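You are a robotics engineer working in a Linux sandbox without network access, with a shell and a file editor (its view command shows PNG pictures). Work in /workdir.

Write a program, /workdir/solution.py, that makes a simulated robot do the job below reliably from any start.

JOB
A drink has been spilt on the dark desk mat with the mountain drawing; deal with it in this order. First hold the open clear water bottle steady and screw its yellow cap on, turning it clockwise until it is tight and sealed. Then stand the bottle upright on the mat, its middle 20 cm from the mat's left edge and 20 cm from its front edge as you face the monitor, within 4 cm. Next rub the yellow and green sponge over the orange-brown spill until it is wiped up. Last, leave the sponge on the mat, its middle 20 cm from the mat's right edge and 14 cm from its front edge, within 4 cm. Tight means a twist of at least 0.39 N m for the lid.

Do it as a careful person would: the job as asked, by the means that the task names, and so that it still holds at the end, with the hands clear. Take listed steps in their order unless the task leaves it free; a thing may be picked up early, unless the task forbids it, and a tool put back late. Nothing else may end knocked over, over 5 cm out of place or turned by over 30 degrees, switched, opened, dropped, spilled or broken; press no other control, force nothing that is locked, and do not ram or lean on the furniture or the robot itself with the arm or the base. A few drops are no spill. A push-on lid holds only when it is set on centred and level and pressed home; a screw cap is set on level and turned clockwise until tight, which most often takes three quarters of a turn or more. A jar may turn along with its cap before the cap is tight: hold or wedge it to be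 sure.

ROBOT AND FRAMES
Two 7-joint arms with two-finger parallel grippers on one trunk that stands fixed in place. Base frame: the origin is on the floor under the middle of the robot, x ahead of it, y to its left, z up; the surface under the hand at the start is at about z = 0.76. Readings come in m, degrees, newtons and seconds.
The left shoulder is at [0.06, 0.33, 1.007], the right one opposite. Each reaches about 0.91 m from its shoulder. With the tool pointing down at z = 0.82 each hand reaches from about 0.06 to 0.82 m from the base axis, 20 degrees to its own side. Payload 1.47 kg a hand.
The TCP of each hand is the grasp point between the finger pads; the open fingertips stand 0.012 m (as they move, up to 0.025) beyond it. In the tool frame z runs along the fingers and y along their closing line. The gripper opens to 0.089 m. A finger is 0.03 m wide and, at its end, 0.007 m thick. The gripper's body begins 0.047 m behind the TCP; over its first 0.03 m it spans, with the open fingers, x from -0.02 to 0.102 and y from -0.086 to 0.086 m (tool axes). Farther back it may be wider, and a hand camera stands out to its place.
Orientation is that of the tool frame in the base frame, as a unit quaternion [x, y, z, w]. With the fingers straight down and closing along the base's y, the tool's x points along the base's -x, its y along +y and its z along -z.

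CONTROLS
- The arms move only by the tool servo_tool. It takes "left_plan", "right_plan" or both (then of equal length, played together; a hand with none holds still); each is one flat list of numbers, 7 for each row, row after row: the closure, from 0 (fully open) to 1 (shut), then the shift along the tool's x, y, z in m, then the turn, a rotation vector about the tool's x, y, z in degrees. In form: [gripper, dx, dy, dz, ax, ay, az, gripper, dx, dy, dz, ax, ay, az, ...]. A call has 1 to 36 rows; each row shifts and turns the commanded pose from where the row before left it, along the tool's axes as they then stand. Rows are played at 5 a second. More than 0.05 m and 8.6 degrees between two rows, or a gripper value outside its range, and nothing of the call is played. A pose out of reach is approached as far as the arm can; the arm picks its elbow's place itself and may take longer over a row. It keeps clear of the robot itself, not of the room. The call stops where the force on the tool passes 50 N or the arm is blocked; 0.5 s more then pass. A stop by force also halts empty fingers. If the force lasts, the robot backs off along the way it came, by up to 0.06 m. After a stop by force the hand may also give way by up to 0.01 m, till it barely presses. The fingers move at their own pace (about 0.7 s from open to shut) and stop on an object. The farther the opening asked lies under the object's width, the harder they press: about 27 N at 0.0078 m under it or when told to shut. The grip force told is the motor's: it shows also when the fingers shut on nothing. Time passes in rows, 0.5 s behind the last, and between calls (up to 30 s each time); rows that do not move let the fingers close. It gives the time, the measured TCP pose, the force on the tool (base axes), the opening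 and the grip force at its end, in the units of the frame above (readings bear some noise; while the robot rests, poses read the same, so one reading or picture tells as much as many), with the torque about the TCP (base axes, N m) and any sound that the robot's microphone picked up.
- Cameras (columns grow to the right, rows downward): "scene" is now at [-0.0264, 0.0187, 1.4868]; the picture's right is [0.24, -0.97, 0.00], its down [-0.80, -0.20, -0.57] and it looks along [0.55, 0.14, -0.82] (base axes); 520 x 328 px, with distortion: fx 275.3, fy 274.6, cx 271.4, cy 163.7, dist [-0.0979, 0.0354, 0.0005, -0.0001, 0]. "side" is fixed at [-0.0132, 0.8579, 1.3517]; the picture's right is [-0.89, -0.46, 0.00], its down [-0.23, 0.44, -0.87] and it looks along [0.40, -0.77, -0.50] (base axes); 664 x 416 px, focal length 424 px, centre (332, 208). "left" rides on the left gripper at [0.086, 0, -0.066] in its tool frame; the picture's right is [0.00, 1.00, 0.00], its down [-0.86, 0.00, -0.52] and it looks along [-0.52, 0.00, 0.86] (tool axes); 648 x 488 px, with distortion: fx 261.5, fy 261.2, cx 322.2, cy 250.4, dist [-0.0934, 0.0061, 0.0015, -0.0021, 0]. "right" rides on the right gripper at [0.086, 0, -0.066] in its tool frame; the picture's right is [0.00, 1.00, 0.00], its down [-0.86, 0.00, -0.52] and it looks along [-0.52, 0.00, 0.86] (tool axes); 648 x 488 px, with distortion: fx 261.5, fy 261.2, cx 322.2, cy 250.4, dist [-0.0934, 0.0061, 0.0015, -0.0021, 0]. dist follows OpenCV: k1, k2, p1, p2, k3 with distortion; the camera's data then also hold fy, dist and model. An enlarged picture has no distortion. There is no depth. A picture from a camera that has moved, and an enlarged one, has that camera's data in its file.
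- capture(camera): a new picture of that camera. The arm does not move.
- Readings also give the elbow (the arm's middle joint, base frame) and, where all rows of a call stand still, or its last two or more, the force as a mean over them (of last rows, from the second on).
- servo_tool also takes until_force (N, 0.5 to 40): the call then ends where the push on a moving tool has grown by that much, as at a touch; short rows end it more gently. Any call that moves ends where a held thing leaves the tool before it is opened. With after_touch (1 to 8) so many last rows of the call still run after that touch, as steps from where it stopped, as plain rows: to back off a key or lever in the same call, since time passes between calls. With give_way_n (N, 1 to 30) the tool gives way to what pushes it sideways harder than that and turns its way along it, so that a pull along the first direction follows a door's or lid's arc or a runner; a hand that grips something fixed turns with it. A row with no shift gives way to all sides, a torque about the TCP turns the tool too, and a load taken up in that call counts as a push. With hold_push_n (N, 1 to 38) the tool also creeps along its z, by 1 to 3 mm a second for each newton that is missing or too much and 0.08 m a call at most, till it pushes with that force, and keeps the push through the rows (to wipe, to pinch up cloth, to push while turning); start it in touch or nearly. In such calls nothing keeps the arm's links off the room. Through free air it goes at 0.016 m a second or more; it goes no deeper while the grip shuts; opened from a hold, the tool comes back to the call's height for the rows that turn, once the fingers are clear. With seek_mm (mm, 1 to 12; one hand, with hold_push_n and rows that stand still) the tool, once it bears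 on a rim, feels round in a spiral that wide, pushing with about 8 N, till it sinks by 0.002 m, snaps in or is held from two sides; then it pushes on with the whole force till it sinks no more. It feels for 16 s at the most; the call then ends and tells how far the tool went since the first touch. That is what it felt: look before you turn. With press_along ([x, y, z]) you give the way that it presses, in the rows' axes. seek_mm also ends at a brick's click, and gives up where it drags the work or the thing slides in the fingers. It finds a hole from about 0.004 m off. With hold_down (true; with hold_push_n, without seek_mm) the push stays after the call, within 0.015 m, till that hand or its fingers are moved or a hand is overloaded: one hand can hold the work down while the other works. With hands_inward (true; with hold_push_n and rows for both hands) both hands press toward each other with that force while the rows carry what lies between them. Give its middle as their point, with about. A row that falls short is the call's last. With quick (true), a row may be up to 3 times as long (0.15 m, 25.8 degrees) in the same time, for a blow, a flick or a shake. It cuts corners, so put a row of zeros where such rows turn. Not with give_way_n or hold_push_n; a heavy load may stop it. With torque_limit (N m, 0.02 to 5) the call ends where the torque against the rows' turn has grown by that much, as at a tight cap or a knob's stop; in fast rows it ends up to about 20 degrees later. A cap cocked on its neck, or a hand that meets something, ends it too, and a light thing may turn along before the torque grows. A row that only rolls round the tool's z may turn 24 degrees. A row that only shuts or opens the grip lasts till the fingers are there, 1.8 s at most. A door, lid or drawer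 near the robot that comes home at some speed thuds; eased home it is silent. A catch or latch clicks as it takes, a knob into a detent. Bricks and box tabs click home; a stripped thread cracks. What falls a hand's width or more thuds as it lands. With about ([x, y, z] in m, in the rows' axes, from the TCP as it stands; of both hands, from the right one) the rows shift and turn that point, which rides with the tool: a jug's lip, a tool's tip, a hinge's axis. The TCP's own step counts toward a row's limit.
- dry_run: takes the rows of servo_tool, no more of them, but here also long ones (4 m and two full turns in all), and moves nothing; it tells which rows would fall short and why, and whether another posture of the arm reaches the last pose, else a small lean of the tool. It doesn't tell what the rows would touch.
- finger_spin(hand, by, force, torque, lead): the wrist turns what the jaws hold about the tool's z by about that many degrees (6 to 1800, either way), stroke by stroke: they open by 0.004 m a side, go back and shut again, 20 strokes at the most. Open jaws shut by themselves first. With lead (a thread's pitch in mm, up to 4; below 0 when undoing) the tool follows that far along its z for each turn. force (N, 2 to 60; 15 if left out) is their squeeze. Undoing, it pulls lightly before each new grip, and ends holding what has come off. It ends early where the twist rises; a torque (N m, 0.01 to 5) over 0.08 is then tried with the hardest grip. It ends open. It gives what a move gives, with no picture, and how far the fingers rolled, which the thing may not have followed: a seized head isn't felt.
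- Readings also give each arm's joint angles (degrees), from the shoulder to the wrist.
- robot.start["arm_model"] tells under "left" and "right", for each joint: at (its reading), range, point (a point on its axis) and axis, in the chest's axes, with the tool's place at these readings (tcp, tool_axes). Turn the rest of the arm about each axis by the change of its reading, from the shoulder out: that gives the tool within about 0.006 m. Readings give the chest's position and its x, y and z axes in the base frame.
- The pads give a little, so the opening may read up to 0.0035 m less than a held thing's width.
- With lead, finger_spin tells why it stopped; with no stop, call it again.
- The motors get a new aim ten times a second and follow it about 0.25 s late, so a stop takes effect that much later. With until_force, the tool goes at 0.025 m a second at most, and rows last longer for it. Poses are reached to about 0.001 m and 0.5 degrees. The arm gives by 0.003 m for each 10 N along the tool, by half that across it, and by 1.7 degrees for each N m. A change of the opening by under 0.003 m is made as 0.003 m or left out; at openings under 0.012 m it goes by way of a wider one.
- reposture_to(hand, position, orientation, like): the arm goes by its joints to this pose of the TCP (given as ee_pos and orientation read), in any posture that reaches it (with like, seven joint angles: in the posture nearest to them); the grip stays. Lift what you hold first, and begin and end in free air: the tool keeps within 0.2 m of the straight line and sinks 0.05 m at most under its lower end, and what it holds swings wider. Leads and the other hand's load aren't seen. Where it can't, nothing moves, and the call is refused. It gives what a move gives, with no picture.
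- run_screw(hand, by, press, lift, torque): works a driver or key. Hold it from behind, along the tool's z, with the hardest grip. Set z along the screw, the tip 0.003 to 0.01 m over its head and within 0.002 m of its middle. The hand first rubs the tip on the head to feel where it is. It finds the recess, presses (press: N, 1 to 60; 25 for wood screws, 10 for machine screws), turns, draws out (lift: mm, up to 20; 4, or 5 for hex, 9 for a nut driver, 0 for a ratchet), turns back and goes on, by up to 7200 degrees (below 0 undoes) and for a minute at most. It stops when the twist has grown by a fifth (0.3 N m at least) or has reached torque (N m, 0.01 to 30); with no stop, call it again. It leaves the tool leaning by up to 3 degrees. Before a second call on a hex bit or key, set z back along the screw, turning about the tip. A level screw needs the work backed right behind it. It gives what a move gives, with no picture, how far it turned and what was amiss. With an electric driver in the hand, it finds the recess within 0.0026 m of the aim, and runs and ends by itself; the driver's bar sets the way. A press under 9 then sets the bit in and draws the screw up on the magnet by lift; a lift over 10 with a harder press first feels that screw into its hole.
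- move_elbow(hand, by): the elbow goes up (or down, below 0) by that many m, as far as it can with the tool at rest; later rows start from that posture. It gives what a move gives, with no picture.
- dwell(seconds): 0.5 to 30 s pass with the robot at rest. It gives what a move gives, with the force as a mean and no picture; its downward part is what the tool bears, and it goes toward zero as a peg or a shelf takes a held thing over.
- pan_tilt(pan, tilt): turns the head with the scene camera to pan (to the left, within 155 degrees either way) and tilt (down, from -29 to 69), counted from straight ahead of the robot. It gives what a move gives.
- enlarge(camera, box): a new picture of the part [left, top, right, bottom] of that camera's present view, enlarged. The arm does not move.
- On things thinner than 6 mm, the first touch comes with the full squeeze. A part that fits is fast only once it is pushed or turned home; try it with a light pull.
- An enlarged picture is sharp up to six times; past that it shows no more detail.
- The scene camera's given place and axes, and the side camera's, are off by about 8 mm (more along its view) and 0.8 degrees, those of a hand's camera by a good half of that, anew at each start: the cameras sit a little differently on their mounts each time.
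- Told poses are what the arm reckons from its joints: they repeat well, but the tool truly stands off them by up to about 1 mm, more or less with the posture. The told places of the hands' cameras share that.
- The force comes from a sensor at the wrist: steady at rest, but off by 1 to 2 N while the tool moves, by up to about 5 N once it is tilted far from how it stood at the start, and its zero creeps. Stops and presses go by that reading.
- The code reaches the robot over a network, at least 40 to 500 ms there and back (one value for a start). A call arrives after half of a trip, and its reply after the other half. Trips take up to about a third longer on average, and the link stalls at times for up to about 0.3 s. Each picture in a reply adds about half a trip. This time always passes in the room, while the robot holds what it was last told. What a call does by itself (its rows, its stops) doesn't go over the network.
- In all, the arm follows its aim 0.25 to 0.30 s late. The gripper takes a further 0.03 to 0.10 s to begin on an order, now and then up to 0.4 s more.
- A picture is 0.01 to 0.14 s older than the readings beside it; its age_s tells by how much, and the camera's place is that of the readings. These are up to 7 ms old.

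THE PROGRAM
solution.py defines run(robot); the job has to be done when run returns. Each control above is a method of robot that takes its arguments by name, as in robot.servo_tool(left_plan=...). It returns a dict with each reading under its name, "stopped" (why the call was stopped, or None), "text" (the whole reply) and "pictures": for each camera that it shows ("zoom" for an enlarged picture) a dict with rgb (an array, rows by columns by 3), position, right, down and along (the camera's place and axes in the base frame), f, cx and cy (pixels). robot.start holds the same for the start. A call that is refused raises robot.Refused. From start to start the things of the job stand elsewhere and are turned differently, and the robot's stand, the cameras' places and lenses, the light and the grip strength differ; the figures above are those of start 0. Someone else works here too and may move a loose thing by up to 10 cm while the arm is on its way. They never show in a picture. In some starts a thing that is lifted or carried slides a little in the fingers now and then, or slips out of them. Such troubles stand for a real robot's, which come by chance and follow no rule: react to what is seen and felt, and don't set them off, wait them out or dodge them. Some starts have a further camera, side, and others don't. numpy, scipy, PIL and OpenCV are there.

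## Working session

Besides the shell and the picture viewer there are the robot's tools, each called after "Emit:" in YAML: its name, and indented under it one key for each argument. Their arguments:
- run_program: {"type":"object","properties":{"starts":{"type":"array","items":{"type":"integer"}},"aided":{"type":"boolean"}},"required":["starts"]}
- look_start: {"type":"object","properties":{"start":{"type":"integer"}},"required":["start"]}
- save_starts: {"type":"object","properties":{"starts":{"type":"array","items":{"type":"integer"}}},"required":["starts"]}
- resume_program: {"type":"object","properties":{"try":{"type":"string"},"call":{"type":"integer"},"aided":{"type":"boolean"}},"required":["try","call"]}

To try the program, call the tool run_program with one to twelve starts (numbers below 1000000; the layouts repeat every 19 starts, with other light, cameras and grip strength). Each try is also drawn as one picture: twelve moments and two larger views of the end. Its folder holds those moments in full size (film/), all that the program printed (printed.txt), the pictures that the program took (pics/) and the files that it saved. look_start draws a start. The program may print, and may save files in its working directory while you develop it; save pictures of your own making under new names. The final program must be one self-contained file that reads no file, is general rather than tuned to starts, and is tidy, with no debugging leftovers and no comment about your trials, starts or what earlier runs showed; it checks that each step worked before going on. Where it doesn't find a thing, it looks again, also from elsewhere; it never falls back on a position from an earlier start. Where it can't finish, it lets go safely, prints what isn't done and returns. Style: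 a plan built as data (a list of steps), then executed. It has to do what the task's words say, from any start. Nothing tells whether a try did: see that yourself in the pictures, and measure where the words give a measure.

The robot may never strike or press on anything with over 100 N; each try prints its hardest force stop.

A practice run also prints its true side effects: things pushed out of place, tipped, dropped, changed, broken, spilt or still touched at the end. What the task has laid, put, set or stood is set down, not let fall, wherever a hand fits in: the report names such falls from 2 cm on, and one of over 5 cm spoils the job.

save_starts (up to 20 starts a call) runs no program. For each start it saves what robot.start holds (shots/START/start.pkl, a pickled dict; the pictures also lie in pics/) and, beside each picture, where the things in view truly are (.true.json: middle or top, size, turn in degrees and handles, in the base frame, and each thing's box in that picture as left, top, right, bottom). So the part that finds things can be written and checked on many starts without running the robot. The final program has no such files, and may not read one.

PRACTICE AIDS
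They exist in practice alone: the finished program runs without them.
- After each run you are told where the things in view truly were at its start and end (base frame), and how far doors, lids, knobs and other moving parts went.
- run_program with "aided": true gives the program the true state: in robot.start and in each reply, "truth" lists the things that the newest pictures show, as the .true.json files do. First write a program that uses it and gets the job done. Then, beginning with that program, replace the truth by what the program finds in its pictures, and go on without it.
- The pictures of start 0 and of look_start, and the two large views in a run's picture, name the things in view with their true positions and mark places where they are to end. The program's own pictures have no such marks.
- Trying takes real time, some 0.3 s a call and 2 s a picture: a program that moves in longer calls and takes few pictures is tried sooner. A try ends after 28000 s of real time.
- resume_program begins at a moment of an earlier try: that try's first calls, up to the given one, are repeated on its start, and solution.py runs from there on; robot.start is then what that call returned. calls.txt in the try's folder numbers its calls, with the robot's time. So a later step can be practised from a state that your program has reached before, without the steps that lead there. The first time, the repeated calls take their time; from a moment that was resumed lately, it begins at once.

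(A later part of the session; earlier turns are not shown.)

Emit:
run_program:
  starts: [212,213,214,215,216,217,218]

```text
start 212: the program ran to its end; ended at 307 s after 154 calls; force stops 0; side effects: none; picture: runs/024_start212/film.png
truly, at the start (base frame, m): water bottle middle [0.433, 0.185, 0.87], turned -99.0 degrees; desk mat top [0.37, 0.06, 0.763], turned -90.0 degrees; sponge middle [0.429, -0.23, 0.779]; headphone level knob middle [0.584, -0.166, 0.942], turned to 0.0 degrees (shut 0.0, open 270.0); amplifier volume knob middle [0.591, 0.332, 0.902], turned to 0.0 degrees (shut 0.0, open 270.0); input button middle [0.591, -0.166, 0.898], slid to -0.0 (shut 0.0, open 0.002); computer power button middle [0.589, -0.285, 0.979], slid to -0.0 (shut 0.0, open 0.002); amplifier valve middle [0.67, 0.296, 0.966], turned -90.0 degrees; monitor screen middle [0.689, 0.13, 1.184], turned to -0.0 degrees (shut 0.0, open 14.0); headphone amplifier middle [0.67, -0.137, 0.94], turned -90.0 degrees; lid middle [0.35, 0.2, 0.77], turned -90.0 degrees; portable drive middle [0.682, 0.228, 0.895], turned -90.0 degrees; audio converter middle [0.671, -0.133, 0.897], turned -90.0 degrees; valve amplifier middle [0.677, 0.358, 0.906], turned -90.0 degrees; remote control middle [0.628, 0.244, 0.826], turned -90.0 degrees; desk mat middle [0.411, 0.045, 0.762], turned -90.0 degrees
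truly, at the end (base frame, m): water bottle middle [0.413, 0.292, 0.87], turned -93.0 degrees; desk mat top [0.37, 0.06, 0.763], turned -90.0 degrees; sponge middle [0.35, -0.199, 0.779]; lid middle [0.413, 0.292, 0.973], turned 25.0 degrees; computer power button middle [0.589, -0.285, 0.979], slid to -0.0 (shut 0.0, open 0.002); headphone level knob middle [0.584, -0.166, 0.942], turned to 0.0 degrees (shut 0.0, open 270.0); headphone gain switch middle [0.585, -0.137, 0.94], turned to -0.0 degrees (shut 0.0, open 34.0); headphone amplifier power switch middle [0.585, -0.117, 0.94], turned to -0.0 degrees (shut 0.0, open 34.0); monitor screen middle [0.689, 0.13, 1.184], turned to -0.0 degrees (shut 0.0, open 14.0); input button middle [0.591, -0.166, 0.898], slid to -0.0 (shut 0.0, open 0.002); amplifier volume knob middle [0.591, 0.332, 0.902], turned to 0.0 degrees (shut 0.0, open 270.0); amplifier valve middle [0.67, 0.296, 0.966], turned -90.0 degrees; headphone amplifier middle [0.67, -0.137, 0.94], turned -90.0 degrees; mini computer middle [0.686, -0.347, 0.961], turned -91.0 degrees; watch puck middle [0.545, -0.226, 0.793], turned to 0.0 degrees (shut 0.0, open 88.0); audio converter middle [0.671, -0.133, 0.897], turned -90.0 degrees
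truly, parts that move: headphone level knob turns from 0 (shut) to 270 (open) degrees: 0 at the start, 0 to 0 on the way, 0 at the end; amplifier volume knob turns from 0 (shut) to 270 (open) degrees: 0 at the start, 0 to 0 on the way, 0 at the end; input button slides from 0 (shut) to 2 (open) mm: -0 at the start, -0 to -0 on the way, -0 at the end; computer power button slides from 0 (shut) to 2 (open) mm: -0 at the start, -0 to -0 on the way, -0 at the end; monitor screen turns from 0 (shut) to 14 (open) degrees: -0 at the start, -0 to -0 on the way, -0 at the end; watch puck turns from 0 (shut) to 88 (open) degrees: 0 at the start, 0 to 0 on the way, 0 at the end; headphone gain switch turns from 0 (shut) to 34 (open) degrees: -0 at the start, -0 to -0 on the way, -0 at the end; headphone amplifier power switch turns from 0 (shut) to 34 (open) degrees: -0 at the start, -0 to -0 on the way, -0 at the end
Done: find the mat and the things on it.
Done: hold the bottle steady.
Done: set the cap on the bottle.
Done: screw the cap tight.
Done: stand the bottle at its place.
Done: wipe up the spill.
Done: leave the sponge at its place.
Done: check that all has stayed in place.

start 213: the program ran to its end; ended at 298 s after 155 calls; force stops 0; side effects: none; picture: runs/024_start213/film.png
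truly, at the start (base frame, m): water bottle middle [0.406, 0.071, 0.87], turned -50.0 degrees; desk mat top [0.47, 0.01, 0.763], turned -90.0 degrees; sponge middle [0.376, -0.218, 0.779]; lid middle [0.45, 0.15, 0.77], turned -90.0 degrees; headphone level knob middle [0.684, -0.216, 0.942], turned to 0.0 degrees (shut 0.0, open 270.0); computer power button middle [0.689, -0.335, 0.979], slid to -0.0 (shut 0.0, open 0.002); amplifier volume knob middle [0.691, 0.282, 0.902], turned to 0.0 degrees (shut 0.0, open 270.0); monitor screen middle [0.789, 0.08, 1.184], turned to -0.0 degrees (shut 0.0, open 14.0); desk mat middle [0.51, -0.005, 0.762], turned -90.0 degrees
truly, at the end (base frame, m): water bottle middle [0.511, 0.245, 0.87], turned -48.0 degrees; desk mat top [0.47, 0.01, 0.763], turned -90.0 degrees; sponge middle [0.445, -0.248, 0.779]; lid middle [0.511, 0.245, 0.973], turned 13.0 degrees; headphone level knob middle [0.684, -0.216, 0.942], turned to 0.0 degrees (shut 0.0, open 270.0); amplifier volume knob middle [0.691, 0.282, 0.902], turned to 0.0 degrees (shut 0.0, open 270.0); input button middle [0.691, -0.216, 0.898], slid to -0.0 (shut 0.0, open 0.002); amplifier gain switch middle [0.693, 0.328, 0.899], turned to -0.0 degrees (shut 0.0, open 34.0); amplifier power switch middle [0.693, 0.35, 0.899], turned to -0.0 degrees (shut 0.0, open 34.0); monitor power button middle [0.791, -0.246, 1.046], slid to -0.0 (shut 0.0, open 0.002)
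truly, parts that move: headphone level knob turns from 0 (shut) to 270 (open) degrees: 0 at the start, 0 to 0 on the way, 0 at the end; computer power button slides from 0 (shut) to 2 (open) mm: -0 at the start, -0 to -0 on the way, -0 at the end; amplifier volume knob turns from 0 (shut) to 270 (open) degrees: 0 at the start, 0 to 0 on the way, 0 at the end; monitor screen turns from 0 (shut) to 14 (open) degrees: -0 at the start, -0 to -0 on the way, -0 at the end; monitor power button slides from 0 (shut) to 2 (open) mm: -0 at the start, -0 to -0 on the way, -0 at the end; amplifier gain switch turns from 0 (shut) to 34 (open) degrees: -0 at the start, -0 to -0 on the way, -0 at the end; amplifier power switch turns from 0 (shut) to 34 (open) degrees: -0 at the start, -0 to -0 on the way, -0 at the end; input button slides from 0 (shut) to 2 (open) mm: -0 at the start, -0 to -0 on the way, -0 at the end
Done: find the mat and the things on it.
Done: hold the bottle steady.
Done: set the cap on the bottle.
Done: screw the cap tight.
Done: stand the bottle at its place.
Done: wipe up the spill.
Done: leave the sponge at its place.
Done: check that all has stayed in place.

start 214: the program ran to its end; ended at 267 s after 151 calls; force stops 0; side effects: none; picture: runs/024_start214/film.png
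truly, at the start (base frame, m): water bottle middle [0.583, 0.101, 0.87], turned 96.0 degrees; desk mat top [0.47, 0.01, 0.763], turned -90.0 degrees; sponge middle [0.363, -0.175, 0.779]; headphone level knob middle [0.684, -0.216, 0.942], turned to 0.0 degrees (shut 0.0, open 270.0); monitor screen middle [0.789, 0.08, 1.184], turned to -0.0 degrees (shut 0.0, open 14.0); computer power button middle [0.689, -0.335, 0.979], slid to -0.0 (shut 0.0, open 0.002); input button middle [0.691, -0.216, 0.898], slid to -0.0 (shut 0.0, open 0.002); lid middle [0.45, 0.15, 0.77], turned -90.0 degrees
truly, at the end (base frame, m): water bottle middle [0.517, 0.246, 0.87], turned 108.0 degrees; desk mat top [0.47, 0.01, 0.763], turned -90.0 degrees; sponge middle [0.456, -0.251, 0.779]; lid middle [0.517, 0.246, 0.973], turned 26.0 degrees; computer power button middle [0.689, -0.335, 0.979], slid to -0.0 (shut 0.0, open 0.002); headphone level knob middle [0.684, -0.216, 0.942], turned to 0.0 degrees (shut 0.0, open 270.0); amplifier volume knob middle [0.691, 0.282, 0.902], turned to 0.0 degrees (shut 0.0, open 270.0); input button middle [0.691, -0.216, 0.898], slid to -0.0 (shut 0.0, open 0.002); amplifier gain switch middle [0.693, 0.328, 0.899], turned to -0.0 degrees (shut 0.0, open 34.0); amplifier power switch middle [0.693, 0.35, 0.899], turned to -0.0 degrees (shut 0.0, open 34.0); monitor power button middle [0.791, -0.246, 1.046], slid to -0.0 (shut 0.0, open 0.002)
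truly, parts that move: headphone level knob turns from 0 (shut) to 270 (open) degrees: 0 at the start, 0 to 0 on the way, 0 at the end; monitor screen turns from 0 (shut) to 14 (open) degrees: -0 at the start, -0 to -0 on the way, -0 at the end; computer power button slides from 0 (shut) to 2 (open) mm: -0 at the start, -0 to -0 on the way, -0 at the end; input button slides from 0 (shut) to 2 (open) mm: -0 at the start, -0 to -0 on the way, -0 at the end; amplifier volume knob turns from 0 (shut) to 270 (open) degrees: 0 at the start, 0 to 0 on the way, 0 at the end; monitor power button slides from 0 (shut) to 2 (open) mm: -0 at the start, -0 to -0 on the way, -0 at the end; amplifier gain switch turns from 0 (shut) to 34 (open) degrees: -0 at the start, -0 to -0 on the way, -0 at the end; amplifier power switch turns from 0 (shut) to 34 (open) degrees: -0 at the start, -0 to -0 on the way, -0 at the end
Done: find the mat and the things on it.
Done: hold the bottle steady.
Done: set the cap on the bottle.
Done: screw the cap tight.
Done: stand the bottle at its place.
Done: wipe up the spill.
Done: leave the sponge at its place.
Done: check that all has stayed in place.

start 215: the program ran to its end; ended at 319 s after 154 calls; force stops 0; side effects: none; picture: runs/024_start215/film.png
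truly, at the start (base frame, m): water bottle middle [0.53, 0.102, 0.87], turned -163.0 degrees; desk mat top [0.47, 0.01, 0.763], turned -90.0 degrees; sponge middle [0.548, -0.218, 0.779]; headphone level knob middle [0.684, -0.216, 0.942], turned to 0.0 degrees (shut 0.0, open 270.0); desk mat middle [0.51, -0.005, 0.762], turned -90.0 degrees; headphone amplifier middle [0.77, -0.187, 0.94], turned -90.0 degrees; watch puck middle [0.645, -0.276, 0.793], turned to 0.0 degrees (shut 0.0, open 88.0)
truly, at the end (base frame, m): water bottle middle [0.508, 0.246, 0.87], turned -150.0 degrees; desk mat top [0.47, 0.01, 0.763], turned -90.0 degrees; sponge middle [0.449, -0.252, 0.779]; lid middle [0.508, 0.246, 0.973], turned 28.0 degrees; headphone level knob middle [0.684, -0.216, 0.942], turned to 0.0 degrees (shut 0.0, open 270.0); headphone gain switch middle [0.685, -0.187, 0.94], turned to -0.0 degrees (shut 0.0, open 34.0); headphone amplifier power switch middle [0.685, -0.167, 0.94], turned to -0.0 degrees (shut 0.0, open 34.0); amplifier volume knob middle [0.691, 0.282, 0.902], turned to 0.0 degrees (shut 0.0, open 270.0); input button middle [0.691, -0.216, 0.898], slid to -0.0 (shut 0.0, open 0.002); amplifier gain switch middle [0.693, 0.328, 0.899], turned to -0.0 degrees (shut 0.0, open 34.0); amplifier power switch middle [0.693, 0.35, 0.899], turned to -0.0 degrees (shut 0.0, open 34.0)
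truly, parts that move: headphone level knob turns from 0 (shut) to 270 (open) degrees: 0 at the start, 0 to 0 on the way, 0 at the end; watch puck turns from 0 (shut) to 88 (open) degrees: 0 at the start, 0 to 0 on the way, 0 at the end; amplifier volume knob turns from 0 (shut) to 270 (open) degrees: 0 at the start, 0 to 0 on the way, 0 at the end; amplifier gain switch turns from 0 (shut) to 34 (open) degrees: -0 at the start, -0 to -0 on the way, -0 at the end; amplifier power switch turns from 0 (shut) to 34 (open) degrees: -0 at the start, -0 to -0 on the way, -0 at the end; input button slides from 0 (shut) to 2 (open) mm: -0 at the start, -0 to -0 on the way, -0 at the end; monitor screen turns from 0 (shut) to 14 (open) degrees: -0 at the start, -0 to -0 on the way, -0 at the end; monitor turntable turns from 0 (shut) to 6 (open) degrees: 0 at the start, 0 to 0 on the way, 0 at the end
Done: find the mat and the things on it.
Done: hold the bottle steady.
Done: set the cap on the bottle.
Done: screw the cap tight.
Done: stand the bottle at its place.
Done: wipe up the spill.
Done: leave the sponge at its place.
Done: check that all has stayed in place.

start 216: the program ran to its end; ended at 298 s after 154 calls; force stops 0; side effects: none; picture: runs/024_start216/film.png
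truly, at the start (base frame, m): water bottle middle [0.474, 0.146, 0.87], turned 12.0 degrees; desk mat top [0.42, 0.01, 0.763], turned -90.0 degrees; sponge middle [0.403, -0.173, 0.779]; headphone level knob middle [0.634, -0.216, 0.942], turned to 0.0 degrees (shut 0.0, open 270.0); computer power button middle [0.639, -0.335, 0.979], slid to -0.0 (shut 0.0, open 0.002); desk mat middle [0.461, -0.004, 0.762], turned -90.0 degrees; headphone amplifier middle [0.72, -0.186, 0.94], turned -90.0 degrees; lid middle [0.4, 0.15, 0.77], turned -90.0 degrees; amplifier volume knob middle [0.641, 0.282, 0.902], turned to 0.0 degrees (shut 0.0, open 270.0); monitor screen middle [0.739, 0.08, 1.184], turned to -0.0 degrees (shut 0.0, open 14.0); audio converter middle [0.721, -0.183, 0.897], turned -90.0 degrees; remote control middle [0.678, -0.054, 0.826], turned -90.0 degrees; watch puck middle [0.595, -0.276, 0.793], turned to 0.0 degrees (shut 0.0, open 88.0); amplifier valve middle [0.72, 0.246, 0.966], turned -90.0 degrees; organiser tray middle [0.696, -0.046, 0.825], turned -90.0 degrees
truly, at the end (base frame, m): water bottle middle [0.456, 0.245, 0.87], turned 18.0 degrees; desk mat top [0.42, 0.01, 0.763], turned -90.0 degrees; sponge middle [0.392, -0.253, 0.779]; lid middle [0.456, 0.245, 0.973], turned 26.0 degrees; headphone level knob middle [0.634, -0.216, 0.942], turned to 0.0 degrees (shut 0.0, open 270.0); headphone gain switch middle [0.635, -0.187, 0.94], turned to -0.0 degrees (shut 0.0, open 34.0); headphone amplifier power switch middle [0.635, -0.167, 0.94], turned to -0.0 degrees (shut 0.0, open 34.0); amplifier volume knob middle [0.641, 0.282, 0.902], turned to 0.0 degrees (shut 0.0, open 270.0); input button middle [0.642, -0.216, 0.898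], slid to -0.0 (shut 0.0, open 0.002); amplifier gain switch middle [0.643, 0.328, 0.899], turned to -0.0 degrees (shut 0.0, open 34.0); amplifier power switch middle [0.643, 0.35, 0.899], turned to -0.0 degrees (shut 0.0, open 34.0); monitor screen middle [0.739, 0.08, 1.184], turned to -0.0 degrees (shut 0.0, open 14.0); amplifier valve middle [0.72, 0.246, 0.966], turned -90.0 degrees; headphone amplifier middle [0.72, -0.186, 0.94], turned -90.0 degrees; watch puck middle [0.595, -0.276, 0.793], turned to 0.0 degrees (shut 0.0, open 88.0); audio converter middle [0.721, -0.183, 0.897], turned -90.0 degrees
truly, parts that move: headphone level knob turns from 0 (shut) to 270 (open) degrees: 0 at the start, 0 to 0 on the way, 0 at the end; computer power button slides from 0 (shut) to 2 (open) mm: -0 at the start, -0 to -0 on the way, -0 at the end; amplifier volume knob turns from 0 (shut) to 270 (open) degrees: 0 at the start, 0 to 0 on the way, 0 at the end; monitor screen turns from 0 (shut) to 14 (open) degrees: -0 at the start, -0 to -0 on the way, -0 at the end; watch puck turns from 0 (shut) to 88 (open) degrees: 0 at the start, 0 to 0 on the way, 0 at the end; amplifier gain switch turns from 0 (shut) to 34 (open) degrees: -0 at the start, -0 to -0 on the way, -0 at the end; amplifier power switch turns from 0 (shut) to 34 (open) degrees: -0 at the start, -0 to -0 on the way, -0 at the end; headphone gain switch turns from 0 (shut) to 34 (open) degrees: -0 at the start, -0 to -0 on the way, -0 at the end
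Done: find the mat and the things on it.
Done: hold the bottle steady.
Done: set the cap on the bottle.
Done: screw the cap tight.
Done: stand the bottle at its place.
Done: wipe up the spill.
Done: leave the sponge at its place.
Done: check that all has stayed in place.

start 217: the program ran to its end; ended at 314 s after 139 calls; force stops 0; side effects: none; picture: runs/024_start217/film.png
truly, at the start (base frame, m): water bottle middle [0.556, 0.071, 0.87], turned -112.0 degrees; desk mat top [0.42, 0.01, 0.763], turned -90.0 degrees; sponge middle [0.37, -0.248, 0.779]; headphone level knob middle [0.634, -0.216, 0.942], turned to 0.0 degrees (shut 0.0, open 270.0); monitor screen middle [0.739, 0.08, 1.184], turned to -0.0 degrees (shut 0.0, open 14.0); computer power button middle [0.639, -0.335, 0.979], slid to -0.0 (shut 0.0, open 0.002); desk mat middle [0.46, -0.005, 0.762], turned -90.0 degrees; headphone amplifier middle [0.72, -0.187, 0.94], turned -90.0 degrees; lid middle [0.4, 0.15, 0.77], turned -90.0 degrees; amplifier volume knob middle [0.641, 0.282, 0.902], turned to 0.0 degrees (shut 0.0, open 270.0); audio converter middle [0.721, -0.183, 0.897], turned -90.0 degrees; amplifier valve middle [0.72, 0.246, 0.966], turned -90.0 degrees; watch puck middle [0.595, -0.276, 0.793], turned to 0.0 degrees (shut 0.0, open 88.0); remote control middle [0.678, -0.054, 0.826], turned -90.0 degrees
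truly, at the end (base frame, m): water bottle middle [0.46, 0.247, 0.87], turned -95.0 degrees; desk mat top [0.42, 0.01, 0.763], turned -90.0 degrees; sponge middle [0.404, -0.253, 0.779]; lid middle [0.46, 0.247, 0.973], turned 25.0 degrees; headphone level knob middle [0.634, -0.216, 0.942], turned to 0.0 degrees (shut 0.0, open 270.0); headphone gain switch middle [0.635, -0.187, 0.94], turned to -0.0 degrees (shut 0.0, open 34.0); headphone amplifier power switch middle [0.635, -0.167, 0.94], turned to -0.0 degrees (shut 0.0, open 34.0); input button middle [0.641, -0.216, 0.898], slid to -0.0 (shut 0.0, open 0.002); amplifier volume knob middle [0.641, 0.282, 0.902], turned to 0.0 degrees (shut 0.0, open 270.0); amplifier gain switch middle [0.643, 0.328, 0.899], turned to -0.0 degrees (shut 0.0, open 34.0); amplifier power switch middle [0.643, 0.35, 0.899], turned to -0.0 degrees (shut 0.0, open 34.0); monitor screen middle [0.739, 0.08, 1.184], turned to -0.0 degrees (shut 0.0, open 14.0); amplifier valve middle [0.72, 0.246, 0.966], turned -90.0 degrees; headphone amplifier middle [0.72, -0.187, 0.94], turned -90.0 degrees; watch puck middle [0.595, -0.276, 0.793], turned to 0.0 degrees (shut 0.0, open 88.0); audio converter middle [0.721, -0.183, 0.897], turned -90.0 degrees
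truly, parts that move: headphone level knob turns from 0 (shut) to 270 (open) degrees: 0 at the start, 0 to 0 on the way, 0 at the end; monitor screen turns from 0 (shut) to 14 (open) degrees: -0 at the start, -0 to -0 on the way, -0 at the end; computer power button slides from 0 (shut) to 2 (open) mm: -0 at the start, -0 to -0 on the way, -0 at the end; amplifier volume knob turns from 0 (shut) to 270 (open) degrees: 0 at the start, 0 to 0 on the way, 0 at the end; watch puck turns from 0 (shut) to 88 (open) degrees: 0 at the start, 0 to 0 on the way, 0 at the end; amplifier gain switch turns from 0 (shut) to 34 (open) degrees: -0 at the start, -0 to -0 on the way, -0 at the end; amplifier power switch turns from 0 (shut) to 34 (open) degrees: -0 at the start, -0 to -0 on the way, -0 at the end; headphone gain switch turns from 0 (shut) to 34 (open) degrees: -0 at the start, -0 to -0 on the way, -0 at the end
Done: find the mat and the things on it.
Done: hold the bottle steady.
Done: set the cap on the bottle.
Done: screw the cap tight.
Done: stand the bottle at its place.
Done: wipe up the spill.
Done: leave the sponge at its place.
Done: check that all has stayed in place.

start 218: the program ran to its end; ended at 295 s after 159 calls; force stops 0; side effects: none; picture: runs/024_start218/film.png
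truly, at the start (base frame, m): water bottle middle [0.554, 0.042, 0.87], turned -109.0 degrees; desk mat top [0.42, 0.01, 0.763], turned -90.0 degrees; sponge middle [0.293, -0.093, 0.779]; headphone level knob middle [0.634, -0.216, 0.942], turned to 0.0 degrees (shut 0.0, open 270.0); lens cover middle [0.689, 0.096, 1.4], turned to -0.0 degrees (shut 0.0, open 150.0); monitor screen middle [0.739, 0.08, 1.184], turned to -0.0 degrees (shut 0.0, open 14.0); headphone amplifier middle [0.72, -0.187, 0.94], turned -90.0 degrees; webcam middle [0.731, 0.095, 1.383], turned -91.0 degrees; desk mat middle [0.46, -0.005, 0.762], turned -90.0 degrees; amplifier volume knob middle [0.641, 0.282, 0.902], turned to 0.0 degrees (shut 0.0, open 270.0); audio converter middle [0.721, -0.183, 0.897], turned -90.0 degrees; lid middle [0.4, 0.15, 0.77], turned -90.0 degrees; watch puck middle [0.595, -0.276, 0.793], turned to 0.0 degrees (shut 0.0, open 88.0)
truly, at the end (base frame, m): water bottle middle [0.468, 0.253, 0.87], turned -86.0 degrees; desk mat top [0.42, 0.01, 0.763], turned -90.0 degrees; sponge middle [0.406, -0.244, 0.779]; lid middle [0.468, 0.253, 0.973], turned 31.0 degrees; headphone level knob middle [0.634, -0.216, 0.942], turned to 0.0 degrees (shut 0.0, open 270.0); headphone gain switch middle [0.635, -0.187, 0.94], turned to -0.0 degrees (shut 0.0, open 34.0); headphone amplifier power switch middle [0.635, -0.167, 0.94], turned to -0.0 degrees (shut 0.0, open 34.0); amplifier volume knob middle [0.641, 0.282, 0.902], turned to 0.0 degrees (shut 0.0, open 270.0); input button middle [0.641, -0.216, 0.898], slid to -0.0 (shut 0.0, open 0.002); amplifier gain switch middle [0.643, 0.328, 0.899], turned to -0.0 degrees (shut 0.0, open 34.0); amplifier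 power switch middle [0.643, 0.35, 0.899], turned to -0.0 degrees (shut 0.0, open 34.0); monitor screen middle [0.739, 0.08, 1.184], turned to -0.0 degrees (shut 0.0, open 14.0); amplifier valve middle [0.72, 0.246, 0.966], turned -90.0 degrees; headphone amplifier middle [0.72, -0.187, 0.94], turned -90.0 degrees; lens cover middle [0.689, 0.096, 1.4], turned to -0.0 degrees (shut 0.0, open 150.0); watch puck middle [0.595, -0.276, 0.793], turned to 0.0 degrees (shut 0.0, open 88.0)
truly, parts that move: headphone level knob turns from 0 (shut) to 270 (open) degrees: 0 at the start, 0 to 0 on the way, 0 at the end; lens cover turns from 0 (shut) to 150 (open) degrees: -0 at the start, -0 to -0 on the way, -0 at the end; monitor screen turns from 0 (shut) to 14 (open) degrees: -0 at the start, -0 to -0 on the way, -0 at the end; amplifier volume knob turns from 0 (shut) to 270 (open) degrees: 0 at the start, 0 to 0 on the way, 0 at the end; watch puck turns from 0 (shut) to 88 (open) degrees: 0 at the start, 0 to 0 on the way, 0 at the end; amplifier gain switch turns from 0 (shut) to 34 (open) degrees: -0 at the start, -0 to -0 on the way, -0 at the end; amplifier power switch turns from 0 (shut) to 34 (open) degrees: -0 at the start, -0 to -0 on the way, -0 at the end; headphone gain switch turns from 0 (shut) to 34 (open) degrees: -0 at the start, -0 to -0 on the way, -0 at the end
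Done: find the mat and the things on it.
Done: hold the bottle steady.
Done: set the cap on the bottle.
Done: screw the cap tight.
Done: stand the bottle at its place.
Done: wipe up the spill.
Done: leave the sponge at its place.
Done: check that all has stayed in place.
```

```bash
cd /workdir && ls runs/024_start212 runs/024_start212/pics | head -80; head -5 runs/024_start212/calls.txt | cut -c1-300; for s in 212 213 214 215 216 217 218; do echo "== $s"; grep -i -c "left the tool\|thud\|crack" runs/024_start$s/calls.txt; grep -i "left the tool\|thud\|crack" runs/024_start$s/calls.txt | cut -c1-250; done; echo; grep -i "left the tool\|thud\|crack" runs/019_start2*/calls.txt | cut -c1-300
python3 - <<'E'
import numpy as np
d={212:((.411,.045),(.413,.292),(.35,-.199)),213:((.51,-.005),(.511,.245),(.445,-.248)),214:((.51,-.005),(.517,.246),(.456,-.251)),215:((.51,-.005),(.508,.246),(.449,-.252)),216:((.461,-.004),(.456,.245),(.392,-.253)),217:((.46,-.005),(.46,.247),(.404,-.253)),218:((.46,-.005),(.468,.253),(.406,-.244))}
for s,(m,b,p) in d.items():
    m=np.array(m)
    print(s, round(1000*np.linalg.norm(b-m-[.001,.249])), round(1000*np.linalg.norm(p-m-[-.059,-.249])))
E
```

```text
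runs/024_start212:
calls.txt
film
film.png
pics
printed.txt
solution.py

runs/024_start212/pics:
000_left.json
000_left.png
000_right.json
000_right.png
000_scene.json
000_scene.png
000_side.json
000_side.png
010_right.json
010_right.png
011_left.json
011_left.png
012_scene.json
012_scene.png
013_right.json
013_right.png
016_right.json
016_right.png
019_right.json
019_right.png
024_right.json
024_right.png
025_left.json
025_left.png
026_left.json
026_left.png
035_left.json
035_left.png
038_left.json
038_left.png
042_left.json
042_left.png
044_left.json
044_left.png
047_left.json
047_left.png
049_left.json
049_left.png
052_left.json
052_left.png
058_scene.json
058_scene.png
059_left.json
059_left.png
069_left.json
069_left.png
076_left.json
076_left.png
079_left.json
079_left.png
081_left.json
081_left.png
084_left.json
084_left.png
091_left.json
091_left.png
095_left.json
095_left.png
110_left.json
110_left.png
114_scene.json
114_scene.png
115_left.json
115_left.png
128_left.json
128_left.png
136_left.json
136_left.png
142_right.json
142_right.png
143_right.json
1 1.1 s servo_tool
2 2.6 s servo_tool
3 4.1 s reposture_to
4 5.4 s servo_tool
5 7.4 s servo_tool
== 212
0
== 213
0
== 214
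0
== 215
0
== 216
0
== 217
0
== 218
0

212 2 5
213 1 8
214 6 6
215 4 3
216 6 10
217 3 3
218 11 11
```

```bash
cd /workdir && python3 - <<'E'
import glob, cv2, numpy as np
tiles=[]
for s in range(212,219):
    z=sorted(glob.glob(f'runs/024_start{s}/pics/*zoom*.png'))
    f=sorted(glob.glob(f'runs/024_start{s}/film/*'))
    sc=sorted(glob.glob(f'runs/024_start{s}/pics/*scene*.png'))
    print(s,z,f[-2:],sc[0],sc[-1])
    row=[]
    for p in (sc[1] if len(sc)>1 else sc[0], z[-1], f[-1]):
        im=cv2.imread(p); im=cv2.resize(im,(420,265)); cv2.putText(im,str(s),(5,20),0,0.7,(0,255,255),2); row.append(im)
    tiles.append(np.hstack(row))
cv2.imwrite('dev/check024.png',np.vstack(tiles))
E
```

```text
212 ['runs/024_start212/pics/177_zoom.png'] ['runs/024_start212/film/10_270s.png', 'runs/024_start212/film/11_307s.png'] runs/024_start212/pics/000_scene.png runs/024_start212/pics/176_scene.png
213 ['runs/024_start213/pics/177_zoom.png'] ['runs/024_start213/film/10_256s.png', 'runs/024_start213/film/11_298s.png'] runs/024_start213/pics/000_scene.png runs/024_start213/pics/176_scene.png
214 ['runs/024_start214/pics/172_zoom.png'] ['runs/024_start214/film/10_233s.png', 'runs/024_start214/film/11_267s.png'] runs/024_start214/pics/000_scene.png runs/024_start214/pics/171_scene.png
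215 ['runs/024_start215/pics/177_zoom.png'] ['runs/024_start215/film/10_292s.png', 'runs/024_start215/film/11_319s.png'] runs/024_start215/pics/000_scene.png runs/024_start215/pics/176_scene.png
216 ['runs/024_start216/pics/176_zoom.png'] ['runs/024_start216/film/10_256s.png', 'runs/024_start216/film/11_298s.png'] runs/024_start216/pics/000_scene.png runs/024_start216/pics/175_scene.png
217 ['runs/024_start217/pics/162_zoom.png'] ['runs/024_start217/film/10_290s.png', 'runs/024_start217/film/11_314s.png'] runs/024_start217/pics/000_scene.png runs/024_start217/pics/161_scene.png
218 ['runs/024_start218/pics/180_zoom.png'] ['runs/024_start218/film/10_260s.png', 'runs/024_start218/film/11_295s.png'] runs/024_start218/pics/000_scene.png runs/024_start218/pics/179_scene.png
```

View /workdir/dev/check024.png

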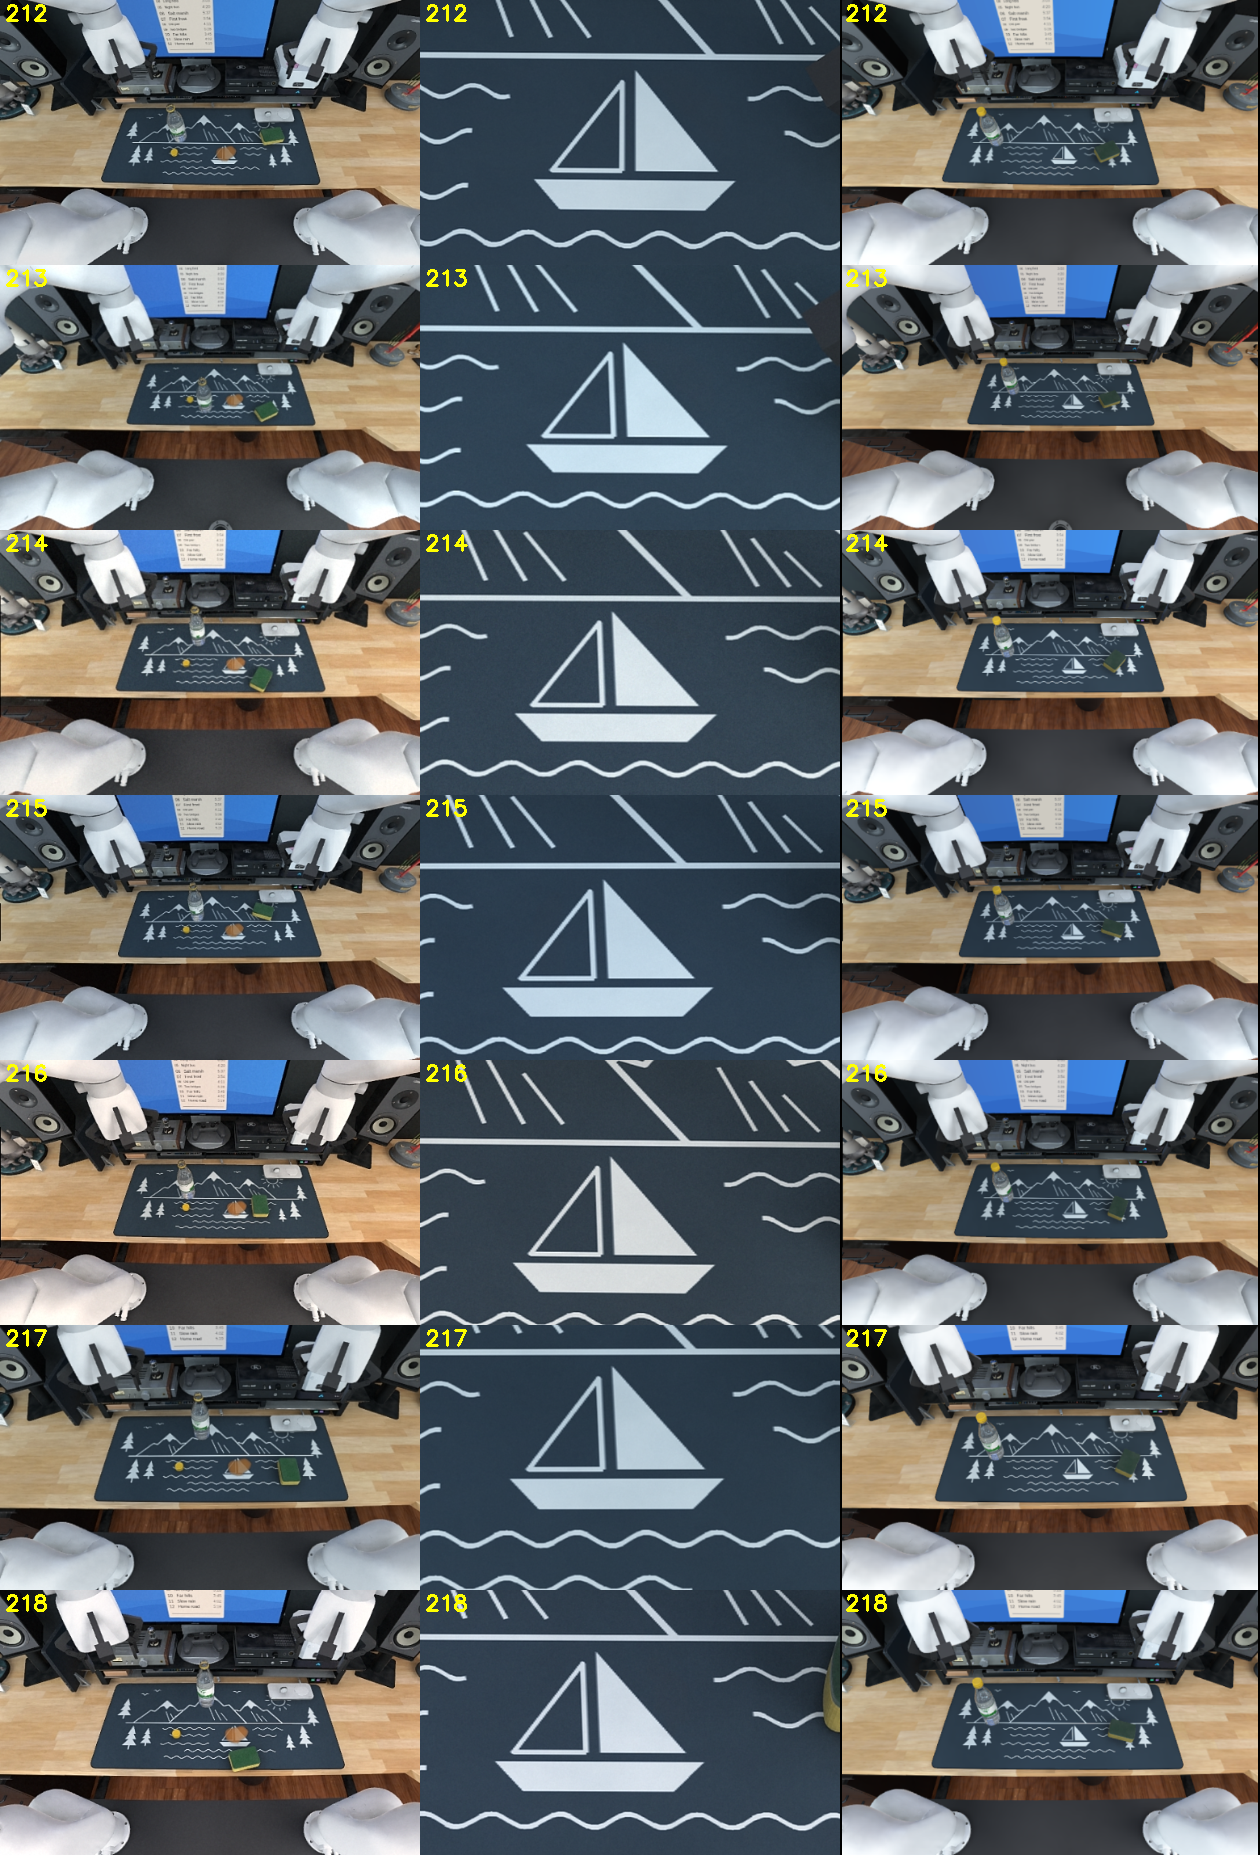

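```bash
cd /workdir && python3 - <<'E'
import glob, os
for d in sorted(glob.glob('runs/019_start*'))+sorted(glob.glob('runs/024_start*')):
    seq=''.join(os.path.basename(p)[4].upper() for p in sorted(glob.glob(d+'/pics/*.png')) if not os.path.basename(p).startswith('000'))
    n=sum(1 for _ in open(d+'/calls.txt'))
    print(d[-3:],n,seq)
E
```

```text
200 174 RLSRRRRLLLLLLLLLSLLLLLLLLLSLLLRRRRRRRRRRRRSZRLR
201 176 RLSRRRRLLLLLLLLLSLLLLLLLLLLLLLLLSLLLRRRRRRSZRLR
202 153 RLSRRRRLLLLLLLLLSLLLLLLLLLSLLLRRRRRRSZRLR
203 153 RLSRRRRLLLLLLLLLSLLLLLLLLLSLLLRRRRRRSZRLR
204 153 RLSRRRRLLLLLLLLLSLLLLLLLLLSLLLRRRRRRSZRLR
205 154 RLSRRRRLLLLLLLLLSLLLLLLLLLSLLLRRRRRRSZRLR
206 139 RLSRRRRLLLLLLLLLLLLLLLLSLLLRRRRRRSZRLR
207 140 RLSRRRRLLLLLLLLLLLLLLLLSLLLRRRRRRSZRLR
208 156 RLSRRRRLLLLLLLLLSLLLLLLLLLSLLLRRRRRRSZRLR
209 154 RLSRRRRLLLLLLLLLLLLLLLLSLLSLLLRRRRRRRSZRLR
210 152 RLSRRRRLLLLLLLLLSLLLLLLLLLSLLLRRRRRRSZRLR
211 181 RLSRRRRLLLLLLLLLSLLSLLSLLLLLLLLLSLLLRRRRRRSZRLR
212 154 RLSRRRRLLLLLLLLLSLLLLLLLLLSLLLRRRRRRSZRLR
213 155 RLSRRRRLLLLLLLLLSLLLLLLLLLSLLLRRRRRRSZRLR
214 151 RLSRRRRLLLLLLLLLSLLLLLLLLLSLLLRRRRRRSZRLR
215 154 RLSRRRRLLLLLLLLLSLLLLLLLLLSLLLRRRRRRSZRLR
216 154 RLSRRRRLLLLLLLLLSLLLLLLLLLSLLLRRRRRRSZRLR
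217 139 RLSRRRRLLLLLLLLLLLLLLLLSLLLRRRRRRSZRLR
218 159 RLSRRRRLLLLLLLLLLLLLLLLSLLSLLLRRRRRRSZRLR
```

```bash
cd /workdir && for d in runs/024_start218 runs/019_start209 runs/024_start217; do echo "== $d"; ls $d/pics/*.png | xargs -n1 basename | tr '\n' ' '; echo; awk '{printf "%s:%s:%s  ", $1,$2,$4} NR%8==0{print ""}' $d/calls.txt | sed 's/servo_tool/s/g'; echo; ls $d/film | tr '\n' ' '; echo; done; cat dev/build.sh; ls dev
```

```text
== runs/024_start218
000_left.png 000_right.png 000_scene.png 000_side.png 007_right.png 008_left.png 009_scene.png 010_right.png 013_right.png 016_right.png 021_right.png 022_left.png 023_left.png 032_left.png 034_left.png 038_left.png 040_left.png 043_left.png 045_left.png 048_left.png 053_left.png 056_left.png 058_left.png 061_left.png 068_left.png 072_left.png 097_left.png 100_scene.png 101_left.png 109_left.png 116_scene.png 117_left.png 131_left.png 139_left.png 145_right.png 146_right.png 151_right.png 153_right.png 155_right.png 157_right.png 179_scene.png 180_zoom.png 184_right.png 188_left.png 189_right.png 
1:1.5:s  2:3.4:reposture_to  3:4.9:s  4:6.8:reposture_to  5:8.0:pan_tilt  6:8.2:capture  7:8.4:capture  8:8.6:capture  
9:10.1:capture  10:15.5:s  11:15.7:capture  12:21.7:s  13:21.9:capture  14:23.7:s  15:25.8:s  16:27.1:reposture_to  
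17:27.3:capture  18:27.6:capture  19:28.0:capture  20:29.3:s  21:30.2:reposture_to  22:35.3:reposture_to  23:37.0:s  24:40.2:s  
25:42.1:s  26:42.2:capture  27:45.6:s  28:45.8:capture  29:48.6:s  30:50.3:s  31:50.4:capture  32:53.3:s  
33:53.4:capture  34:55.9:s  35:56.0:capture  36:58.4:s  37:58.5:capture  38:60.9:s  39:61.1:capture  40:64.3:s  
41:65.8:s  42:69.5:s  43:69.7:capture  44:75.7:s  45:75.8:capture  46:78.2:s  47:78.4:capture  48:81.4:s  
49:81.5:capture  50:82.9:s  51:85.5:s  52:86.6:s  53:88.8:s  54:90.3:s  55:90.4:capture  56:93.0:s  
57:95.3:s  58:95.5:capture  59:97.1:s  60:100.5:s  61:103.2:s  62:104.3:s  63:105.4:s  64:107.7:s  
65:109.8:s  66:111.3:s  67:112.6:s  68:120.9:s  69:122.4:s  70:124.9:s  71:126.4:s  72:127.9:s  
73:129.4:s  74:130.9:s  75:132.4:s  76:134.3:s  77:135.5:s  78:135.6:capture  79:137.4:s  80:140.0:s  
81:140.1:capture  82:140.4:capture  83:142.0:s  84:144.1:s  85:144.8:s  86:147.7:s  87:150.0:s  88:151.8:s  
89:151.9:capture  90:153.3:s  91:155.6:s  92:157.1:s  93:158.9:s  94:161.2:s  95:161.3:capture  96:161.5:capture  
97:163.2:s  98:165.5:s  99:167.8:s  100:170.1:s  101:172.4:s  102:174.7:s  103:177.0:s  104:178.9:s  
105:182.1:s  106:183.2:s  107:184.9:s  108:185.1:capture  109:186.3:s  110:188.6:s  111:190.6:s  112:193.3:s  
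113:195.6:s  114:199.8:s  115:199.9:capture  116:201.7:s  117:203.4:s  118:204.7:reposture_to  119:208.8:reposture_to  120:208.9:capture  
121:209.2:capture  122:210.8:s  123:212.7:s  124:217.3:s  125:217.4:capture  126:221.2:s  127:221.4:capture  128:223.6:s  
129:223.7:capture  130:226.3:s  131:226.5:capture  132:228.9:s  133:231.6:s  134:232.7:s  135:234.2:s  136:236.3:s  
137:237.6:s  138:245.6:s  139:253.5:s  140:254.7:s  141:256.1:s  142:258.3:s  143:259.6:s  144:267.5:s  
145:275.4:s  146:276.6:s  147:279.1:s  148:281.4:s  149:281.5:capture  150:281.8:enlarge  151:283.0:s  152:286.5:s  
153:289.0:s  154:289.1:capture  155:291.2:s  156:292.5:s  157:294.9:reposture_to  158:295.0:capture  159:295.3:capture  
00_0s.png 01_16s.png 02_35s.png 03_61s.png 04_81s.png 05_100s.png 06_128s.png 07_148s.png 08_170s.png 09_217s.png 10_260s.png 11_295s.png 
== runs/019_start209
000_left.png 000_right.png 000_scene.png 000_side.png 007_right.png 008_left.png 009_scene.png 010_right.png 013_right.png 016_right.png 021_right.png 022_left.png 023_left.png 032_left.png 035_left.png 039_left.png 041_left.png 044_left.png 046_left.png 049_left.png 054_left.png 057_left.png 059_left.png 062_left.png 069_left.png 073_left.png 091_left.png 094_scene.png 095_left.png 107_left.png 114_scene.png 115_left.png 124_left.png 133_left.png 138_right.png 139_right.png 142_right.png 146_right.png 149_right.png 151_right.png 153_right.png 175_scene.png 176_zoom.png 180_right.png 184_left.png 185_right.png 
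1:1.6:s  2:3.5:reposture_to  3:5.6:s  4:7.1:reposture_to  5:8.6:pan_tilt  6:8.9:capture  7:9.5:capture  8:10.0:capture  
9:11.8:capture  10:17.4:s  11:17.7:capture  12:24.0:s  13:24.4:capture  14:26.5:s  15:29.0:s  16:30.7:reposture_to  
17:31.1:capture  18:31.7:capture  19:32.4:capture  20:34.0:s  21:35.1:reposture_to  22:40.4:reposture_to  23:42.3:s  24:45.8:s  
25:47.9:s  26:48.3:capture  27:52.0:s  28:52.3:capture  29:55.8:s  30:57.8:s  31:58.1:capture  32:61.2:s  
33:61.6:capture  34:64.5:s  35:64.8:capture  36:67.5:s  37:67.9:capture  38:70.4:s  39:70.8:capture  40:74.3:s  
41:76.0:s  42:79.9:s  43:80.3:capture  44:86.4:s  45:86.8:capture  46:89.3:s  47:89.6:capture  48:92.9:s  
49:93.3:capture  50:95.0:s  51:97.8:s  52:99.1:s  53:101.4:s  54:103.1:s  55:103.5:capture  56:106.4:s  
57:108.7:s  58:109.0:capture  59:110.7:s  60:114.5:s  61:116.0:s  62:123.8:s  63:125.5:s  64:128.2:s  
65:129.9:s  66:131.6:s  67:133.3:s  68:135.0:s  69:136.7:s  70:139.0:s  71:140.5:s  72:140.9:capture  
73:143.0:s  74:145.3:s  75:145.7:capture  76:146.2:capture  77:148.2:s  78:150.7:s  79:153.2:s  80:155.7:s  
81:157.2:s  82:159.7:s  83:163.2:s  84:164.7:s  85:166.6:s  86:166.9:capture  87:168.4:s  88:171.1:s  
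89:172.8:s  90:174.7:s  91:176.2:s  92:176.6:capture  93:177.1:capture  94:179.1:s  95:181.6:s  96:184.1:s  
97:186.8:s  98:189.9:s  99:191.2:s  100:193.1:s  101:193.4:capture  102:195.0:s  103:198.3:s  104:200.0:s  
105:203.7:s  106:206.2:s  107:210.5:s  108:210.8:capture  109:212.9:s  110:214.6:s  111:216.0:reposture_to  112:221.1:reposture_to  
113:221.4:capture  114:222.0:capture  115:223.9:reposture_to  116:224.3:capture  117:226.2:s  118:228.9:s  119:233.6:s  120:234.0:capture  
121:238.1:s  122:238.4:capture  123:240.9:s  124:241.3:capture  125:244.2:s  126:244.5:capture  127:246.8:s  128:249.5:s  
129:250.8:s  130:253.7:s  131:256.1:s  132:257.6:s  133:265.7:s  134:273.8:s  135:275.1:s  136:276.6:s  
137:279.0:s  138:280.5:s  139:288.6:s  140:296.7:s  141:298.0:s  142:300.4:s  143:302.8:s  144:303.1:capture  
145:303.7:enlarge  146:305.2:s  147:308.9:s  148:311.6:s  149:311.9:capture  150:314.1:s  151:315.6:s  152:317.1:reposture_to  
153:317.4:capture  154:318.0:capture  
00_0s.png 01_17s.png 02_46s.png 03_64s.png 04_86s.png 05_106s.png 06_139s.png 07_165s.png 08_187s.png 09_222s.png 10_281s.png 11_318s.png 
== runs/024_start217
000_left.png 000_right.png 000_scene.png 000_side.png 009_right.png 010_left.png 011_scene.png 012_right.png 015_right.png 018_right.png 023_right.png 024_left.png 025_left.png 035_left.png 038_left.png 042_left.png 044_left.png 047_left.png 049_left.png 052_left.png 057_left.png 060_left.png 062_left.png 065_left.png 073_left.png 077_left.png 095_left.png 098_scene.png 099_left.png 112_left.png 121_left.png 127_right.png 128_right.png 132_right.png 135_right.png 137_right.png 139_right.png 161_scene.png 162_zoom.png 166_right.png 170_left.png 171_right.png 
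1:1.9:s  2:3.7:reposture_to  3:5.1:s  4:7.1:s  5:9.1:reposture_to  6:10.7:pan_tilt  7:11.2:capture  8:12.1:capture  
9:12.8:capture  10:14.2:capture  11:20.0:s  12:20.5:capture  13:27.0:s  14:27.6:capture  15:29.9:s  16:32.3:s  
17:34.0:reposture_to  18:34.5:capture  19:35.3:capture  20:36.4:capture  21:38.1:s  22:39.3:reposture_to  23:44.7:reposture_to  24:46.8:s  
25:50.4:s  26:52.7:s  27:53.1:capture  28:57.1:s  29:57.5:capture  30:60.8:s  31:62.9:s  32:63.4:capture  
33:66.6:s  34:67.2:capture  35:70.2:s  36:70.7:capture  37:73.5:s  38:74.0:capture  39:76.7:s  40:77.2:capture  
41:80.8:s  42:82.6:s  43:86.6:s  44:87.1:capture  45:93.4:s  46:93.9:capture  47:96.6:s  48:97.0:capture  
49:100.5:s  50:101.0:capture  51:103.1:s  52:106.1:s  53:107.5:s  54:110.5:s  55:112.3:s  56:112.8:capture  
57:115.9:s  58:118.3:s  59:118.9:capture  60:120.8:s  61:124.3:s  62:125.9:s  63:133.7:s  64:135.5:s  
65:138.4:s  66:140.2:s  67:142.1:s  68:144.0:s  69:145.8:s  70:147.6:s  71:150.0:s  72:151.4:s  
73:152.0:capture  74:154.2:s  75:156.9:s  76:157.5:capture  77:158.2:capture  78:160.3:s  79:163.2:s  80:165.9:s  
81:168.9:s  82:171.8:s  83:174.6:s  84:177.5:s  85:180.9:s  86:182.4:s  87:184.4:s  88:185.0:capture  
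89:186.7:s  90:190.2:s  91:192.0:s  92:195.1:s  93:197.7:s  94:201.9:s  95:202.4:capture  96:204.6:s  
97:206.7:s  98:208.3:reposture_to  99:214.3:reposture_to  100:214.8:capture  101:215.6:capture  102:217.7:s  103:219.7:s  104:224.7:s  
105:225.2:capture  106:229.5:s  107:230.0:capture  108:232.5:s  109:233.1:capture  110:236.2:s  111:236.7:capture  112:239.3:s  
113:242.4:s  114:243.8:s  115:246.3:s  116:248.5:s  117:250.2:s  118:258.5:s  119:266.8:s  120:268.1:s  
121:269.8:s  122:272.1:s  123:273.6:s  124:281.9:s  125:290.2:s  126:291.6:s  127:294.0:s  128:296.3:s  
129:296.9:capture  130:297.6:enlarge  131:299.4:s  132:302.9:s  133:305.7:s  134:306.2:capture  135:308.7:s  136:310.3:s  
137:311.8:reposture_to  138:312.3:capture  139:313.1:capture  
00_0s.png 01_13s.png 02_38s.png 03_57s.png 04_77s.png 05_106s.png 06_126s.png 07_158s.png 08_190s.png 09_230s.png 10_290s.png 11_314s.png 
#!/bin/bash
# build.sh [final | extra files...]
cd /workdir/dev
if [ "$1" = final ]; then cat p1_see.py p2_hand.py p3_job.py > ../solution.py; else cat p1_see.py p2_hand.py p3_job.py p9_log.py "$@" > ../solution.py; fi
python3 -m py_compile ../solution.py; rm -rf ../__pycache__
build.sh
camerr.py
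caplog.py
check024.png
data.py
ed.py
final_v1.py
head.py
kin.py
lg.sh
m.py
moved.py
p1_see.py
p1_v10.bak
p2_hand.py
p2_v16.bak
p3_job.py
p3_v10.bak
p3_v16.bak
p9_log.py
post.py
sum.py
t1.py
t2.py
t3.py
t4.py
t5.py
t6.py
t7.py
t8.py
x1.py
x2.py
x3.py
x4.py
x_base.py
```

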